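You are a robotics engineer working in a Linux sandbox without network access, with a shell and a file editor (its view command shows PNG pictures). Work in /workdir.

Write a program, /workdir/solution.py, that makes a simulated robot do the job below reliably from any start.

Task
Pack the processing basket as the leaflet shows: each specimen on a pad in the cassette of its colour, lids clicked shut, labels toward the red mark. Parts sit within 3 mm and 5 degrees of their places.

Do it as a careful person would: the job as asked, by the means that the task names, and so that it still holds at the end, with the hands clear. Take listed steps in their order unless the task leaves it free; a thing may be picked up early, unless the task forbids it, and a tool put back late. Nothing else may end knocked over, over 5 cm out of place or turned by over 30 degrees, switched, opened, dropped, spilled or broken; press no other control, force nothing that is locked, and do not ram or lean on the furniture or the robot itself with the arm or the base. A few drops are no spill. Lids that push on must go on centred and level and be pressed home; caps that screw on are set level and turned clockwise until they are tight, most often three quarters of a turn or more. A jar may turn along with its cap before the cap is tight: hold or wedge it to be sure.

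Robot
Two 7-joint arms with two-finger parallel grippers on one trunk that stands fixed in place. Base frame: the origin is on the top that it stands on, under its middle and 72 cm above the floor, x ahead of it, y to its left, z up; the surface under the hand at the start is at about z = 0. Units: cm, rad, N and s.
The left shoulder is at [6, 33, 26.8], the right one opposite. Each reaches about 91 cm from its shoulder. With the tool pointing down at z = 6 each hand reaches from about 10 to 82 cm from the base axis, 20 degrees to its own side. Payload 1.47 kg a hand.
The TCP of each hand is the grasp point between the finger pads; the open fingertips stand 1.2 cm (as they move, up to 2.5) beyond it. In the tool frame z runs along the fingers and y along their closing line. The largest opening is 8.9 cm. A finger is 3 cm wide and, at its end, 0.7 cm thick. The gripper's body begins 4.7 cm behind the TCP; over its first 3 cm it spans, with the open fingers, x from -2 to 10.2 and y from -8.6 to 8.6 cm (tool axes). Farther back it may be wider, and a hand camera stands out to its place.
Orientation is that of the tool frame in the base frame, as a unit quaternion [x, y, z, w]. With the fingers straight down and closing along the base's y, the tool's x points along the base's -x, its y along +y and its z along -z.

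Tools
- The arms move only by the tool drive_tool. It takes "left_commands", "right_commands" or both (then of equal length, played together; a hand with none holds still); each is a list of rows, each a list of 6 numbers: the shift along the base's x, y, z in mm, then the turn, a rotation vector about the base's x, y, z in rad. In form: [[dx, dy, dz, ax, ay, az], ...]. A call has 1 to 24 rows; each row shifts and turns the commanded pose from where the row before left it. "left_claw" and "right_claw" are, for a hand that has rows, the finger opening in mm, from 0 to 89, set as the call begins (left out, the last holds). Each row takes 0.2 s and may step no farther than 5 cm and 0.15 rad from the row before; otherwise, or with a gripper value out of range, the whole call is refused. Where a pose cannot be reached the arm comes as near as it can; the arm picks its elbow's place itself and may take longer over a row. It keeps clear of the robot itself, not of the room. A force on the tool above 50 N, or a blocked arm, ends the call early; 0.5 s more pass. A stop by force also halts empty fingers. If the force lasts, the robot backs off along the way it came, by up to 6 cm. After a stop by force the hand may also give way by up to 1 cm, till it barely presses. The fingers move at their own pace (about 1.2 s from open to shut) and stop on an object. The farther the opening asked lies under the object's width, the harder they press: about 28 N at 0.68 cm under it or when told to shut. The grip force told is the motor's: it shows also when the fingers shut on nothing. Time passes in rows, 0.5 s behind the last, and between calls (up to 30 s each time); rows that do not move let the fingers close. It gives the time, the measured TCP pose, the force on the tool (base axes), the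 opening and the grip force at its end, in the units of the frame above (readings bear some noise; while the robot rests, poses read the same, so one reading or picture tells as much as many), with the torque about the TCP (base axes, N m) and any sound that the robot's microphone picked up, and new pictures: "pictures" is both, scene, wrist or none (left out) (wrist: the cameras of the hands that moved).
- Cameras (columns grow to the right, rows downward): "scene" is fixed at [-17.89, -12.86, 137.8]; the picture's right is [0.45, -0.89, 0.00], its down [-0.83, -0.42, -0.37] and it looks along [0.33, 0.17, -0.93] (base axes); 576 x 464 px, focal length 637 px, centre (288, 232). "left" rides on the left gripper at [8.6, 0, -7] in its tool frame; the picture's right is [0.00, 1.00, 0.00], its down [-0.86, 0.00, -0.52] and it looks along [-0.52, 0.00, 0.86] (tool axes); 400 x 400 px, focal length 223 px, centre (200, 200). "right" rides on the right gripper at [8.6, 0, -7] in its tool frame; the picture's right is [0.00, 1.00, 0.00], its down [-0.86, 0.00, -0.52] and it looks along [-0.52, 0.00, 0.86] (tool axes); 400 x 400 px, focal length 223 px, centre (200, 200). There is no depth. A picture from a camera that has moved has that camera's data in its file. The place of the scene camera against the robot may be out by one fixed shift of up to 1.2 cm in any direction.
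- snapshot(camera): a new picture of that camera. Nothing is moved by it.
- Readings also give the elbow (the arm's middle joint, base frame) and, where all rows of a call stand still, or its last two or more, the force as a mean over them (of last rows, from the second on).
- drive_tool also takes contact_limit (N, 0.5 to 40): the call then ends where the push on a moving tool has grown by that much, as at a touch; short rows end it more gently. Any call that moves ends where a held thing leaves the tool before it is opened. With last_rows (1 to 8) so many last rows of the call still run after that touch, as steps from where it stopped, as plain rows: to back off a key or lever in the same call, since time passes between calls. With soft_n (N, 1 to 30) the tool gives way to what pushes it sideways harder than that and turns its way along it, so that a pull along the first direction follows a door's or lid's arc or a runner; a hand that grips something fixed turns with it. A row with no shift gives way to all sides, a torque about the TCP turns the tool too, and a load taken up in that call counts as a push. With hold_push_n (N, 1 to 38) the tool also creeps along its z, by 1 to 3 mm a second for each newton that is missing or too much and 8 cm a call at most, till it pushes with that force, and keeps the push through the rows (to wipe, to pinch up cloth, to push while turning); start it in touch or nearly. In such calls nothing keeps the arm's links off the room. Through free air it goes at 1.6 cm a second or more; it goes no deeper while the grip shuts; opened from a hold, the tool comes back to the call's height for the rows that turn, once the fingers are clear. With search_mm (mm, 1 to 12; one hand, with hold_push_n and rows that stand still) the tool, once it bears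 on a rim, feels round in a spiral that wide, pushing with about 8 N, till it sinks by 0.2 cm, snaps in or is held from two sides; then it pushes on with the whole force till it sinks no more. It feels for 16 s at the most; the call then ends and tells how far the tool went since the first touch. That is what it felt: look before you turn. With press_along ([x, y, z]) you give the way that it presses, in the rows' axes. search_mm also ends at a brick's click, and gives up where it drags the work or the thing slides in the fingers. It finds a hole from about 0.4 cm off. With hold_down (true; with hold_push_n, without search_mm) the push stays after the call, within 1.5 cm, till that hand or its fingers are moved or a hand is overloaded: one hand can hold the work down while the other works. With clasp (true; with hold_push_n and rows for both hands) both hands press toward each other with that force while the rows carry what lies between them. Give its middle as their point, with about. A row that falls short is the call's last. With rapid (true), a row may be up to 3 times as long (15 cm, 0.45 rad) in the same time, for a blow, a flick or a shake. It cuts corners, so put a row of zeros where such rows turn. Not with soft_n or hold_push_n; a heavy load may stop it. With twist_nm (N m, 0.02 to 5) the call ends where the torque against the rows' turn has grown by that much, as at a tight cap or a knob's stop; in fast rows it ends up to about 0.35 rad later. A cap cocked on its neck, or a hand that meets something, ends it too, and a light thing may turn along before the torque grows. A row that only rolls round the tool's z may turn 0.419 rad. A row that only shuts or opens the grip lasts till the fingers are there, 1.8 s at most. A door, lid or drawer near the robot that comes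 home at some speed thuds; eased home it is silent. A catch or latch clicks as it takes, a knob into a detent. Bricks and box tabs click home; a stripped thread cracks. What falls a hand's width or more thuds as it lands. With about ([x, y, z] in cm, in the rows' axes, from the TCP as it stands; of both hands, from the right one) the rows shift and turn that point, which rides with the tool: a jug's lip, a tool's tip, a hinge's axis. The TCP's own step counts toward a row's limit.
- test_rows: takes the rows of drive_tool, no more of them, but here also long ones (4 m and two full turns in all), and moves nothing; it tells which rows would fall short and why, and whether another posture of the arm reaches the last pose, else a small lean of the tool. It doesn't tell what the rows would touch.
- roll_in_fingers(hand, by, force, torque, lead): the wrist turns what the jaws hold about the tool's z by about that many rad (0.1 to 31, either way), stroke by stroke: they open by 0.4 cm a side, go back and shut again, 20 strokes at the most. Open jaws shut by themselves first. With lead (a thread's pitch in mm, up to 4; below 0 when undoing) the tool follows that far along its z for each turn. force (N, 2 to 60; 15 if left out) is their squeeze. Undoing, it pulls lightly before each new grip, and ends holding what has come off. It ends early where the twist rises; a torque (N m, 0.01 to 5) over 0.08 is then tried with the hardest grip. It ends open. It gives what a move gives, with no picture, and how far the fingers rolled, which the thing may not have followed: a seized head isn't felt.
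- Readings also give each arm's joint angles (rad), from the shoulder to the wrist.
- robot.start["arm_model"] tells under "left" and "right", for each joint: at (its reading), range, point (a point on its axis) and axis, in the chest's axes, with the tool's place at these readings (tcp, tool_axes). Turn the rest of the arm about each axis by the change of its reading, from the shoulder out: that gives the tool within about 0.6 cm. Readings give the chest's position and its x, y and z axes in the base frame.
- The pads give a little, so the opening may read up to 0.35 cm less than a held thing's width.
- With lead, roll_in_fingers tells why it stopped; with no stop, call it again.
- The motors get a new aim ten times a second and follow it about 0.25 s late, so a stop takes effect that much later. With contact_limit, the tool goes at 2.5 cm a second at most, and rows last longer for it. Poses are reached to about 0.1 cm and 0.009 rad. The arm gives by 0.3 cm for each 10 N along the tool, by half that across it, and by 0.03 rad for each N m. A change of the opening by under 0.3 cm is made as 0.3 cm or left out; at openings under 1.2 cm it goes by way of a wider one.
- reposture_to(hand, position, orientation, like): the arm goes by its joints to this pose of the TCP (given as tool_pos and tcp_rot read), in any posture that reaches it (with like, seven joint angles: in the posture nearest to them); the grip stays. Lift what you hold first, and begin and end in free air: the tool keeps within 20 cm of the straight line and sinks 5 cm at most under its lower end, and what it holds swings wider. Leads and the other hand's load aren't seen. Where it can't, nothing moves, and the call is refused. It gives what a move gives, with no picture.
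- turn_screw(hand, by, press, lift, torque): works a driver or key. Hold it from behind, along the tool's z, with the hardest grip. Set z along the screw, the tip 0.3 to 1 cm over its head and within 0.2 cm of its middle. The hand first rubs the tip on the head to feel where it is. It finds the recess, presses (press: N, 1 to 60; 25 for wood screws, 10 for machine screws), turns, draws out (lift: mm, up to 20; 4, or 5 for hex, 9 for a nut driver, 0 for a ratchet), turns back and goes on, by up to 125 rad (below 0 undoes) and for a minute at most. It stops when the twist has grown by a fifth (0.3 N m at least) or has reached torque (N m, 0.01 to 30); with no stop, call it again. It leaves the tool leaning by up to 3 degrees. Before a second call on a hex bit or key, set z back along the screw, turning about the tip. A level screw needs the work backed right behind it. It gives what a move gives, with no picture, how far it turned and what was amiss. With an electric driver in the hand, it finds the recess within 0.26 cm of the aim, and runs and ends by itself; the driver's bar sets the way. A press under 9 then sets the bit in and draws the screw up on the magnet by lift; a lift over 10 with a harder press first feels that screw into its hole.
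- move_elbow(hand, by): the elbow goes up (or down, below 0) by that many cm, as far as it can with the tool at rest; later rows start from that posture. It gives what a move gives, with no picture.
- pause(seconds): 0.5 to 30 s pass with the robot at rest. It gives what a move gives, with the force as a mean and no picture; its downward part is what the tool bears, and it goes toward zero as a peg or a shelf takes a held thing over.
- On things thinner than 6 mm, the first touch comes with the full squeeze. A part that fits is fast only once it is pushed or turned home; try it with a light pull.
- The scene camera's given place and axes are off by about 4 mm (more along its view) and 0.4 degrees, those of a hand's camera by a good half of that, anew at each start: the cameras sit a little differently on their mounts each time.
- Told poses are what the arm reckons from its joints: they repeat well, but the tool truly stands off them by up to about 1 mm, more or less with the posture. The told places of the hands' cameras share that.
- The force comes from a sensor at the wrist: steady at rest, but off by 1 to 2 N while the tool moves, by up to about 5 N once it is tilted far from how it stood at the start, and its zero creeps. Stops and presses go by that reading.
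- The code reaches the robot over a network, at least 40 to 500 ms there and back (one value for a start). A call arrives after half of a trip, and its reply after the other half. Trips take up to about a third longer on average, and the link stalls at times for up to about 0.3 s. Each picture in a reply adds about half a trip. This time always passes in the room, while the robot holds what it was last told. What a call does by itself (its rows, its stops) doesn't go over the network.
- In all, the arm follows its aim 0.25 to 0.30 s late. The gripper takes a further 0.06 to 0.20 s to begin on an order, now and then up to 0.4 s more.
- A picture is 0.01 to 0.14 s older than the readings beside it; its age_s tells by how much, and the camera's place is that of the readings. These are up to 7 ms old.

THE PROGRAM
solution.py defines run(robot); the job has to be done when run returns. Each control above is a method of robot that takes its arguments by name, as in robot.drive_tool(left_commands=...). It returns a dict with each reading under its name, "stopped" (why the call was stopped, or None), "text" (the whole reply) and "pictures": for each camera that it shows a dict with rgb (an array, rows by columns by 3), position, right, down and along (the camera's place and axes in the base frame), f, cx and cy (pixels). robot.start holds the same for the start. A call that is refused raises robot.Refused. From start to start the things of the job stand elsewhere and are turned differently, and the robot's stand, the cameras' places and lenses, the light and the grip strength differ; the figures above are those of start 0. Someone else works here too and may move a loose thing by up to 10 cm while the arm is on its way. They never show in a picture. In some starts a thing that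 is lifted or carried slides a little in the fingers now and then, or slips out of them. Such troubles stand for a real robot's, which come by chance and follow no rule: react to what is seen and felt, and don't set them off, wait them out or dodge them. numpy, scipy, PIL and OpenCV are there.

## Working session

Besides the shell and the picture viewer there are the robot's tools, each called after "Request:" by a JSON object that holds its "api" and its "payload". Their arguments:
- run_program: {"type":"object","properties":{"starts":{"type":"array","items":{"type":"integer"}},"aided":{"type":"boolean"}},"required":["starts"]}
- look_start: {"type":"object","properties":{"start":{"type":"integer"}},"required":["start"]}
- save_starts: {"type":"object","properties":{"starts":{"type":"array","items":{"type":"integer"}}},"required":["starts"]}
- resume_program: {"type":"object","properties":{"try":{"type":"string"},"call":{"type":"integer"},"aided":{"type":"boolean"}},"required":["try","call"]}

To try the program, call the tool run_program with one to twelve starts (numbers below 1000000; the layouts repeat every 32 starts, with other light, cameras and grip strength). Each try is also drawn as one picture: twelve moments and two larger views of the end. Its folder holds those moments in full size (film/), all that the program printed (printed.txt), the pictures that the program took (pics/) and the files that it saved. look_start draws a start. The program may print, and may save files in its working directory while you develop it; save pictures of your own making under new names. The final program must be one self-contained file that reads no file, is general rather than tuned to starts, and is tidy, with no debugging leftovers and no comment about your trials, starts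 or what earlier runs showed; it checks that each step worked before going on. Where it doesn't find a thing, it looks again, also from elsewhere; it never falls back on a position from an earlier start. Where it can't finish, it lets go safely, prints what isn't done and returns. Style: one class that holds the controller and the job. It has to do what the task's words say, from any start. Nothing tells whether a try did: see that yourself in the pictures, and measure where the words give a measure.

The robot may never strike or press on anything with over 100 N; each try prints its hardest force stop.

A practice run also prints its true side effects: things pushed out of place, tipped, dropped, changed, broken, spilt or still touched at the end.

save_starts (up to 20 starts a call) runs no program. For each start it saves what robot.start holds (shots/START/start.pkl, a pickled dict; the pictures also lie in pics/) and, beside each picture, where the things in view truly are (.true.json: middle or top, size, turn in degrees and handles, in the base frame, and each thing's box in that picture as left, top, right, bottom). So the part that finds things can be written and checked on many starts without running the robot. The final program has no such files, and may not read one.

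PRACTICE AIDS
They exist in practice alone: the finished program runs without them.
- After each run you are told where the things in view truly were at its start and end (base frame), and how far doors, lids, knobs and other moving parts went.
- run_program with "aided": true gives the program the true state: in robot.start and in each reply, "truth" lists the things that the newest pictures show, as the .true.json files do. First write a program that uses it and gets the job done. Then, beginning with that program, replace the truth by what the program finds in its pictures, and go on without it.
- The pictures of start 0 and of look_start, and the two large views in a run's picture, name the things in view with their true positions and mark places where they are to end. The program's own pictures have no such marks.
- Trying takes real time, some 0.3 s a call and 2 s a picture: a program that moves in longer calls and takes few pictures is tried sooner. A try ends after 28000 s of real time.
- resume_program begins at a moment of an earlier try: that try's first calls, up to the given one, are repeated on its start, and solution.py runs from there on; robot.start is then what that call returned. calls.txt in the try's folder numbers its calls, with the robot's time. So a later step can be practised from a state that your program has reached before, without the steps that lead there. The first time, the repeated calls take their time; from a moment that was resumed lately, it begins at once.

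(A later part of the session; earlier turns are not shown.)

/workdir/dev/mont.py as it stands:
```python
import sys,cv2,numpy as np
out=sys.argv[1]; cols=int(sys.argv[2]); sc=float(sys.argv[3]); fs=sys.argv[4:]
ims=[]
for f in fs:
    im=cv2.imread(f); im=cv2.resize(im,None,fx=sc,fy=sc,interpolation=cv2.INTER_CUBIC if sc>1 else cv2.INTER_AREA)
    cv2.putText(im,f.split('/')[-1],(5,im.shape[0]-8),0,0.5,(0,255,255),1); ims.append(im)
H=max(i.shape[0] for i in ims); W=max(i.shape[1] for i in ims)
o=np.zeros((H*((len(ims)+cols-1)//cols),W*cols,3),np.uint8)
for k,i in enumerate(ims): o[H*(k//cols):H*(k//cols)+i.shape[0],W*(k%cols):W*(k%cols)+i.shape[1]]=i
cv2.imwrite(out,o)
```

View /workdir/pics/m1.png

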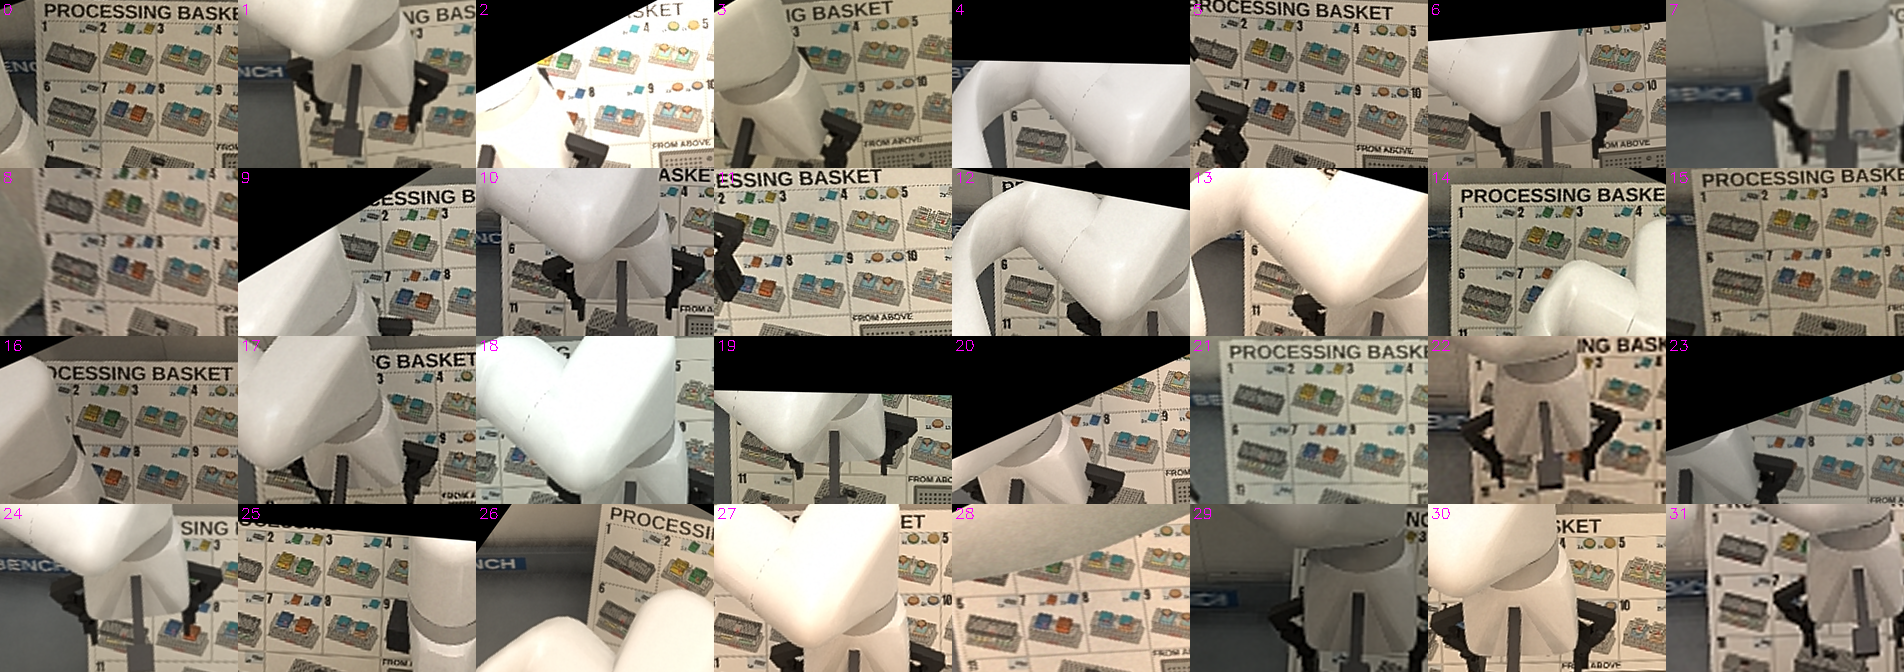

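```bash
cd /workdir && ls && ls dev runs && cat dev/xlib.py dev/kin.py dev/geo.py
```

```text
dev
pics
runs
shots
solution.py
start0
dev:
e1.py
e2.py
e3.py
e4.py
e5.py
geo.py
kin.py
leaf.py
mont.py
xlib.py

runs:
002_start1
004_start0
005_start7
006_start7
007_start7
008_start7
import numpy as np, cv2, pickle, time
from scipy.spatial.transform import Rotation as Rot
from PIL import Image
DOWN = np.diag([-1.,1,-1])
def rz(a): return Rot.from_rotvec([0,0,a]).as_matrix()
def ry(a): return Rot.from_rotvec([0,a,0]).as_matrix()
def rx(a): return Rot.from_rotvec([a,0,0]).as_matrix()
CAM_P=np.array([8.6,0,-7.]); CAM_A=np.array([-0.517,0,0.856])
class X:
    def __init__(s,robot):
        s.r=robot; s.last=robot.start; s.log=[]; s.verbose=False
    def pose(s,h):
        return np.array(s.last[h+'_tool_pos']), Rot.from_quat(s.last[h+'_tcp_rot']).as_matrix()
    def show(s,h,tag=''):
        l=s.last
        print(tag,'t',l['t'],h,l[h+'_tool_pos'],l[h+'_tcp_rot'],'F',l[h+'_force'],'M',l[h+'_moment'],'w',l[h+'_width'],l[h+'_finger_force'],'q',l[h+'_joint angles'],'stop',l['stopped'])
    def move(s,h,p=None,R=None,step=4.5,astep=0.14,extra=0,**kw):
        p0,R0=s.pose(h)
        p=p0 if p is None else np.array(p,float)
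        R=R0 if R is None else R
        rv=Rot.from_matrix(R@R0.T).as_rotvec()
        n=max(1,int(np.ceil(max(np.linalg.norm(p-p0)/step,np.linalg.norm(rv)/astep))))
        rows=[list((p-p0)*10/n)+list(rv/n)]*n+[[0]*6]*extra
        rows=[[float(v) for v in r] for r in rows]
        if 'claw' in kw: kw[h+'_claw']=kw.pop('claw')
        while rows:
            s.last=s.r.drive_tool(**{h+'_commands':rows[:24]},**kw)
            rows=rows[24:]
            if s.last['stopped']: break
        if s.last['stopped'] or s.verbose: s.show(h,'move')
        return s.last
    def rel(s,h,d,**kw):
        return s.move(h,s.pose(h)[0]+np.array(d),**kw)
    def grip(s,h,mm,n=1):
        s.last=s.r.drive_tool(**{h+'_commands':[[0]*6]*n,h+'_claw':mm}); s.show(h,'grip'); return s.last
    def snap(s,h,name):
        r=s.r.snapshot(camera=h)
        s.last={**s.last,**r}
        p=r['pictures'][h]
        s.log.append(dict(name=name,hand=h,pic=p,truth=r.get('truth'),pos=s.last.get(h+'_tool_pos'),rot=s.last.get(h+'_tcp_rot'),width=s.last.get(h+'_width')))
        Image.fromarray(p['rgb']).save(f'x_{name}.png')
        pickle.dump(s.log,open('log.pkl','wb'))
        return r
    def look(s,h,target,dist,R,name,**kw):
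        c=np.array(target)-R@CAM_A*dist
        s.move(h,c-R@CAM_P,R,extra=2,**kw)
        return s.snap(h,name)
    def truth(s,name):
        return [t for t in s.last['truth'] if name in t['name']]
import numpy as np,pickle
from scipy.spatial.transform import Rotation as Rot
DOWN=np.diag([-1.,1,-1])
def rv(v): return Rot.from_rotvec(v).as_matrix()
class Arm:
    def __init__(s,m,chest=(0,0,26.8)):
        s.at=np.array(m['at']); s.lim=np.array(m['range']); s.pt=np.array(m['point'])+chest; s.ax=np.array(m['axis']); s.ax/=np.linalg.norm(s.ax,axis=1)[:,None]
        s.tcp=np.array(m['tcp'])+chest; s.R=np.array(m['tool_axes']).T
    def fk(s,q):
        R=np.eye(3); t=np.zeros(3); P=[];A=[]
        for i in range(7):
            p=R@s.pt[i]+t; a=R@s.ax[i]; P.append(p);A.append(a)
            Q=rv(a*(q[i]-s.at[i])); R=Q@R; t=Q@(t-p)+p
        return R@s.tcp+t,R@s.R,np.array(P),np.array(A)
    def ik(s,p,R,q,n=60):
        q=np.array(q,float)
        for _ in range(n):
            x,Rx,P,A=s.fk(q)
            e=np.r_[(p-x)/30,Rot.from_matrix(R@Rx.T).as_rotvec()]
            if np.abs(e).max()<1e-4: return q
            J=np.c_[np.cross(A,x-P)/30,A].T
            free=np.ones(7,bool)
            for k in range(2):
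                Jf=J*free; d=Jf.T@np.linalg.solve(Jf@Jf.T+1e-4*np.eye(6),e)
                free&=~(((q<=s.lim[:,0])&(d<0))|((q>=s.lim[:,1])&(d>0)))
            q=np.clip(q+d*min(1,.5/np.abs(d).max()),s.lim[:,0],s.lim[:,1])
        return None
import pickle,numpy as np,cv2
from scipy.spatial.transform import Rotation as Rot
from scipy.optimize import least_squares
def load(run): return {l['name']:l for l in pickle.load(open(run+'/log.pkl','rb'))}
def proj(p,P):
    d=P-p['position']; z=d@p['along']
    return np.stack([p['cx']+p['f']*(d@p['right'])/z, p['cy']+p['f']*(d@p['down'])/z],-1)
def back(p,uv,z):
    uv=np.asarray(uv,float)
    r=p['along']+((uv[...,0]-p['cx'])/p['f'])[...,None]*p['right']+((uv[...,1]-p['cy'])/p['f'])[...,None]*p['down']
    return p['position']+r*((z-p['position'][2])/r[...,2])[...,None]
def rect(p,c,yaw,z,hx,hy,S=60,off=0.5):
    xs=np.arange(-hx,hx,1/S); ys=np.arange(hy,-hy,-1/S)
    X,Y=np.meshgrid(xs,ys); ca,sa=np.cos(yaw),np.sin(yaw)
    P=np.stack([c[0]+ca*X-sa*Y,c[1]+sa*X+ca*Y,np.full_like(X,z)],-1)
    uv=(proj(p,P)-off).astype('f4')
    return cv2.remap(p['rgb'],uv[...,0],uv[...,1],cv2.INTER_CUBIC)
def holes(rgb):
    g=rgb.astype('f4').mean(2)
    bg=cv2.morphologyEx(g,cv2.MORPH_CLOSE,np.ones((13,13)))
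    d=1-g/np.maximum(bg,1)
    n,lab,st,_=cv2.connectedComponentsWithStats((d>0.35).astype('u1'))
    out=[]
    for i in range(1,n):
        x,y,w,h,a=st[i]
        if 6<a<110 and w<13 and h<13 and x>2 and y>2 and x+w<397 and y+h<397:
            W=np.clip(d[y-1:y+h+1,x-1:x+w+1]-0.1,0,1); yy,xx=np.mgrid[y-1:y+h+1,x-1:x+w+1]
            out.append(((W*xx).sum()/W.sum()+.5,(W*yy).sum()/W.sum()+.5,a))
    return np.array(out)
def corr(p,c):
    A=np.stack([p['right'],p['down'],p['along']],1)
    U,_,V=np.linalg.svd(A);A=U@V
    B=A@Rot.from_rotvec(c[3:6]).as_matrix()
    q=dict(p); q.update(position=p['position']+A@c[:3],right=B[:,0],down=B[:,1],along=B[:,2])
    return q
def grid_calib(L,objs,zfix={}):
    obs=[]
    for k,(o,(pose,z,names)) in enumerate(objs.items()):
      for n in names:
        p=L[n]['pic']
        H=holes(cv2.GaussianBlur(p['rgb'],(0,0),0.5)); P=back(p,H[:,:2],z)[:,:2]-pose[:2]
        a=np.radians(pose[2]); Q=P@np.array([[np.cos(a),-np.sin(a)],[np.sin(a),np.cos(a)]])
        m=(abs(Q[:,0])<8.9)&(abs(Q[:,1])<3.3)&(abs(Q[:,0])>1.4)
        Q=Q[m];H=H[m]
        for it in range(4):
            i=np.round((abs(Q[:,0])-1.8)/0.95); j=np.round(Q[:,1]/0.95)
            M=np.stack([np.sign(Q[:,0])*(1.8+0.95*i),0.95*j],1); sh=np.median(Q-M,0); Q=Q-sh
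        Hm,inl=cv2.findHomography(M,H[:,:2],cv2.RANSAC,0.4); inl=inl[:,0]>0
        obs.append((k,n,M[inl],H[inl,:2]))
    def res(v):
        c=v[:6]; r=[]
        for k,n,M,uv in obs:
            x,y,a,z=v[6+4*k:10+4*k]; mx,my=M.T
            P=np.stack([x+np.cos(a)*mx-np.sin(a)*my,y+np.sin(a)*mx+np.cos(a)*my,z+0*mx],1)
            r.append((proj(corr(L[n]['pic'],c),P)-uv).ravel())
        r.append(c[:3]/0.25*.5); r.append(c[3:6]/0.005*.5)
        r.append([(v[9+4*k]-z)*100 for k,z in zfix.items()])
        return np.concatenate(r)
    v0=np.r_[np.zeros(6),np.concatenate([[p[0],p[1],np.radians(p[2]),z] for p,z,_ in objs.values()])]
    s=least_squares(res,v0,loss='soft_l1',f_scale=0.3)
    o=s.x[6:].reshape(-1,4).copy(); o[:,2]*=180/np.pi; print(s.x[:6]); print(o)
    k=0
    for ob in obs:
        r=s.fun[k:k+2*len(ob[2])].reshape(-1,2); k+=2*len(ob[2]); print(ob[1],len(r),r.mean(0),r.std(0))
    return s.x[:6],o
def ruled(p,c,yaw,z,hx,hy,S=100,gain=1.3,tag=''):
    im=cv2.convertScaleAbs(rect(p,c,yaw,z,hx,hy,S)[...,::-1],alpha=gain)
    for k in range(-int(hx*2),int(hx*2)+1):
        u=int(round((hx+k/2)*S)); cv2.line(im,(u,0),(u,14 if k%2==0 else 7),(255,0,255),1)
        if k%2==0: cv2.putText(im,str(k//2),(u+2,26),0,0.45,(255,0,255),1)
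    for k in range(-int(hy*2),int(hy*2)+1):
        v=int(round((hy-k/2)*S)); cv2.line(im,(0,v),(14 if k%2==0 else 7,v),(255,0,255),1)
        if k%2==0: cv2.putText(im,str(k//2),(16,v+4),0,0.45,(255,0,255),1)
    cv2.putText(im,f'{tag} z={z}',(40,im.shape[0]-8),0,0.6,(0,255,255),1)
    return im
def pnp(p,pose,z):
    H=holes(p['rgb']); P=back(p,H[:,:2],z)[:,:2]-pose[:2]
    a=np.radians(pose[2]); Q=P@np.array([[np.cos(a),-np.sin(a)],[np.sin(a),np.cos(a)]])
    m=(abs(Q[:,0])<8.9)&(abs(Q[:,1])<3.3)&(abs(Q[:,0])>1.4); Q=Q[m];H=H[m]
    for it in range(4):
        i=np.round((abs(Q[:,0])-1.8)/0.95); j=np.round(Q[:,1]/0.95)
        M=np.stack([np.sign(Q[:,0])*(1.8+0.95*i),0.95*j],1); sh=np.median(Q-M,0); Q=Q-sh
    W=np.stack([pose[0]+np.cos(a)*M[:,0]-np.sin(a)*M[:,1],pose[1]+np.sin(a)*M[:,0]+np.cos(a)*M[:,1],z+0*M[:,0]],1)
    s=least_squares(lambda c:np.r_[(proj(corr(p,c),W)-H[:,:2]).ravel(),c[3:]/.005*.3],np.zeros(6),loss='cauchy',f_scale=0.2)
    return corr(p,s.x)
```

View /workdir/start0/pics/000_scene.png

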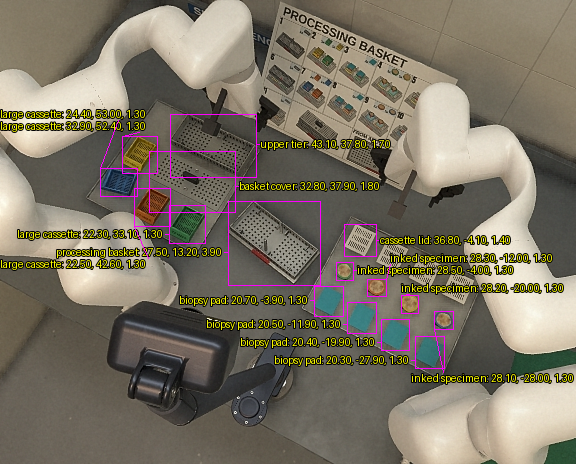

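```bash
cd /workdir && ls runs/004_start0 runs/008_start7 && python3 dev/mont.py /tmp/m1.png 4 1 runs/004_start0/x_basket_a.png runs/004_start0/x_basket_b.png runs/004_start0/x_tier_a.png runs/004_start0/x_cover_b.png runs/004_start0/x_yellow_a.png runs/004_start0/x_yellow_b.png runs/004_start0/x_green_a.png runs/004_start0/x_lid_a.png runs/004_start0/x_lid_b.png runs/004_start0/x_spec_a.png runs/004_start0/x_spec_b.png runs/008_start7/x_basket_side.png; cat dev/e5.py; cat shots/0/pics/000_scene.true.json | head -50
```

```text
runs/004_start0:
calls.txt
film
film.png
log.pkl
pics
printed.txt
solution.py
x_basket_a.png
x_basket_b.png
x_cover_b.png
x_green_a.png
x_leaf_11_-3.png
x_leaf_11_17.png
x_leaf_11_27.png
x_leaf_11_7.png
x_leaf_19_-3.png
x_leaf_19_17.png
x_leaf_19_27.png
x_leaf_19_7.png
x_leaf_26_-3.png
x_leaf_26_17.png
x_leaf_26_27.png
x_leaf_26_7.png
x_lid_a.png
x_lid_b.png
x_spec_a.png
x_spec_b.png
x_tier_a.png
x_tier_b.png
x_yellow_a.png
x_yellow_b.png

runs/008_start7:
calls.txt
film
film.png
log.pkl
pics
printed.txt
solution.py
x_basket_0.png
x_basket_1.png
x_basket_2.png
x_basket_3.png
x_basket_side.png
x_basket_side2.png
x_cass_1.png
x_cass_2.png
x_cass_3.png
x_cass_4.png
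x_cass_side.png
x_cover_side.png
x_lid_0.png
x_lid_1.png
x_lid_2.png
x_lid_side.png
x_pad_side.png
x_tier_4.png
d2=np.radians
def repo(x,h,p,yaw,tilt=0):
    a=Arm(x.r.start['arm_model'][h]); R=rz(d2(yaw))@ry(d2(tilt))@DOWN
    sg=-1 if h=='left' else 1
    az=np.arctan2(p[1]-a.pt[0][1],p[0]-6); j7=(d2(yaw)-az)%(2*np.pi)-np.pi
    q=a.ik(np.array(p,float),R,[sg*az,0,0,2.3,0,.8,-sg*j7])
    x.last=x.r.reposture_to(hand=h,position=[float(v) for v in p],orientation=[float(v) for v in Rot.from_matrix(R).as_quat()],like=[float(v) for v in q]); x.show(h,'repo')
    return R
def run(robot):
    np.set_printoptions(precision=2,suppress=True,linewidth=160)
    x=X(robot)
    x.move('right',[30,-45,28]); R=repo(x,'left',[40,8,16],90)
    c=np.array([40,8,16.]); rng=np.random.default_rng(0)
    for size,dz,n,ex in [(30,0,2,0)]*4+[(30,0,2,2)]*4+[(3,0,1,0)]*4+[(3,0,1,2)]*3+[(.6,-4,1,1)]*6+[(.6,4,4,1)]*4:
        d=rng.uniform(-1,1,3)*size; d[2]=d[2]*.5+dz; c=c+d/10
        x.last=robot.drive_tool(left_commands=[[float(v) for v in d/n]+[0,0,0]]*n+[[0]*6]*ex); p,Q=x.pose('left')
        print(size,dz,n,ex,d,'err mm',(p-c)*10,'mrad',Rot.from_matrix(Q@R.T).as_rotvec()*1000)
    c=[23.6,6.6]
    def view(h,t,dist,yaw,tilt,name):
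        x.look(h,t,dist,rz(d2(yaw))@ry(d2(tilt))@DOWN,name)
    x.move('left',[30,8,18])
    for k,a in enumerate((30,90,150,210)): view('left',c+[2],20,a,10,f'basket_{k}')
    view('left',c+[3],19,165,-30,'basket_side'); view('left',c+[3],17,130,-15,'basket_side2'); x.show('left')
    x.move('left',[36,25,18],rz(d2(150))@DOWN)
    view('left',[42.7,33.2,2],17,100,-5,'tier_4')
    view('left',[33,38,2],19,180,-15,'cover_side'); x.show('left')
    view('left',[32.2,47.7,1],14,265,-25,'cass_side'); x.show('left')
    view('left',[32.2,47.7,1],13.5,225,-5,'cass_1')
    view('left',[32.2,47.7,1],13.5,180,-5,'cass_2')
    view('left',[32.2,47.7,1],14.5,180,20,'cass_3')
    view('left',[32.2,47.7,1],14.5,110,10,'cass_4'); x.show('left')
    x.move('left',[36,45,28])
    repo(x,'right',[36,-38,20],90)
    view('right',[35,-35,1],14,90,-35,'lid_side'); x.show('right')
    view('right',[27,-35,1],15,120,-35,'pad_side'); x.show('right')
    x.move('right',[36,-30,18],rz(d2(90))@DOWN)
    for k,a in enumerate((90,150,210)): view('right',[35,-19,1],16,a,10,f'lid_{k}')
    x.show('right')
    x.move('right',[36,-30,18])
{"time_s": 0.0, "things": [{"name": "processing basket", "centre": [27.5, 13.2, 3.9], "size": [19.8, 9.7, 7.7], "yaw": -102.0, "tilt": 0, "foot_top_z": [0.0, 7.7], "box": [228, 201, 320, 285]}, {"name": "upper tier", "centre": [43.1, 37.8, 1.7], "size": [18.8, 8.3, 2.6], "yaw": -91.0, "tilt": 0, "foot_top_z": [0.4, 3.0], "box": [170, 114, 256, 177]}, {"name": "large cassette", "centre": [32.9, 52.4, 1.3], "size": [5.2, 7.5, 1.7], "yaw": -91.0, "tilt": 0, "foot_top_z": [0.4, 2.1], "box": [122, 136, 157, 173]}, {"name": "biopsy pad", "centre": [20.7, -3.9, 1.3], "size": [4.4, 5.4, 0.4], "yaw": -91.0, "tilt": 0, "foot_top_z": [1.1, 1.5], "box": [314, 286, 343, 316]}, {"name":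 "inked specimen", "centre": [28.2, -20.0, 1.3], "size": [3.9, 3.9, 0.7], "yaw": -91.0, "tilt": 0, "foot_top_z": [0.9, 1.6], "box": [401, 295, 418, 313]}, {"name": "large cassette", "centre": [22.3, 33.1, 1.3], "size": [5.2, 7.5, 1.7], "yaw": -91.0, "tilt": 0, "foot_top_z": [0.4, 2.1], "box": [169, 205, 205, 243]}, {"name": "biopsy pad", "centre": [20.5, -11.9, 1.3], "size": [4.4, 5.4, 0.4], "yaw": -91.0, "tilt": 0, "foot_top_z": [1.1, 1.5], "box": [347, 302, 376, 333]}, {"name": "inked specimen", "centre": [28.5, -4.0, 1.3], "size": [3.9, 3.9, 0.7], "yaw": -91.0, "tilt": 0, "foot_top_z": [0.9, 1.6], "box": [336, 262, 353, 280]}, {"name": "large cassette", "centre": [24.4, 53.0, 1.3], "size": [5.2, 7.5, 1.7], "yaw": -168.0, "tilt": 0, "foot_top_z": [0.4, 2.1], "box": [100, 168, 137, 196]}, {"name": "biopsy pad", "centre": [20.4, -19.9, 1.3], "size": [4.4, 5.4, 0.4], "yaw": -91.0, "tilt": 0, "foot_top_z": [1.1, 1.5], "box": [381, 319, 409, 350]}, {"name": "inked specimen", "centre": [28.1, -28.0, 1.3], "size": [3.9, 3.9, 0.7], "yaw": -91.0, "tilt": 0, "foot_top_z": [0.9, 1.6], "box": [434, 311, 453, 329]}, {"name": "large cassette", "centre": [22.5, 42.6, 1.3], "size": [5.2, 7.5, 1.7], "yaw": -91.0, "tilt": 0, "foot_top_z": [0.4, 2.1], "box": [134, 188, 170, 226]}, {"name": "biopsy pad", "centre": [20.3, -27.9, 1.3], "size": [4.4, 5.4, 0.4], "yaw": -91.0, "tilt": 0, "foot_top_z": [1.1, 1.5], "box": [415, 336, 444, 368]}, {"name": "inked specimen", "centre": [28.3, -12.0, 1.3], "size": [3.9, 3.9, 0.7], "yaw": -91.0, "tilt": 0, "foot_top_z": [0.9, 1.6], "box": [367, 279, 386, 296]}, {"name": "basket cover", "centre": [32.8, 37.9, 1.8], "size": [18.8, 8.3, 2.8], "yaw": -91.0, "tilt": 0, "foot_top_z": [0.4, 3.2], "box": [149, 151, 235, 212]}, {"name": "cassette lid", "centre":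 [36.8, -4.1, 1.4], "size": [5.2, 6.2, 0.6], "yaw": -91.0, "tilt": 0, "foot_top_z": [1.1, 1.7], "box": [344, 224, 376, 256]}]}
```

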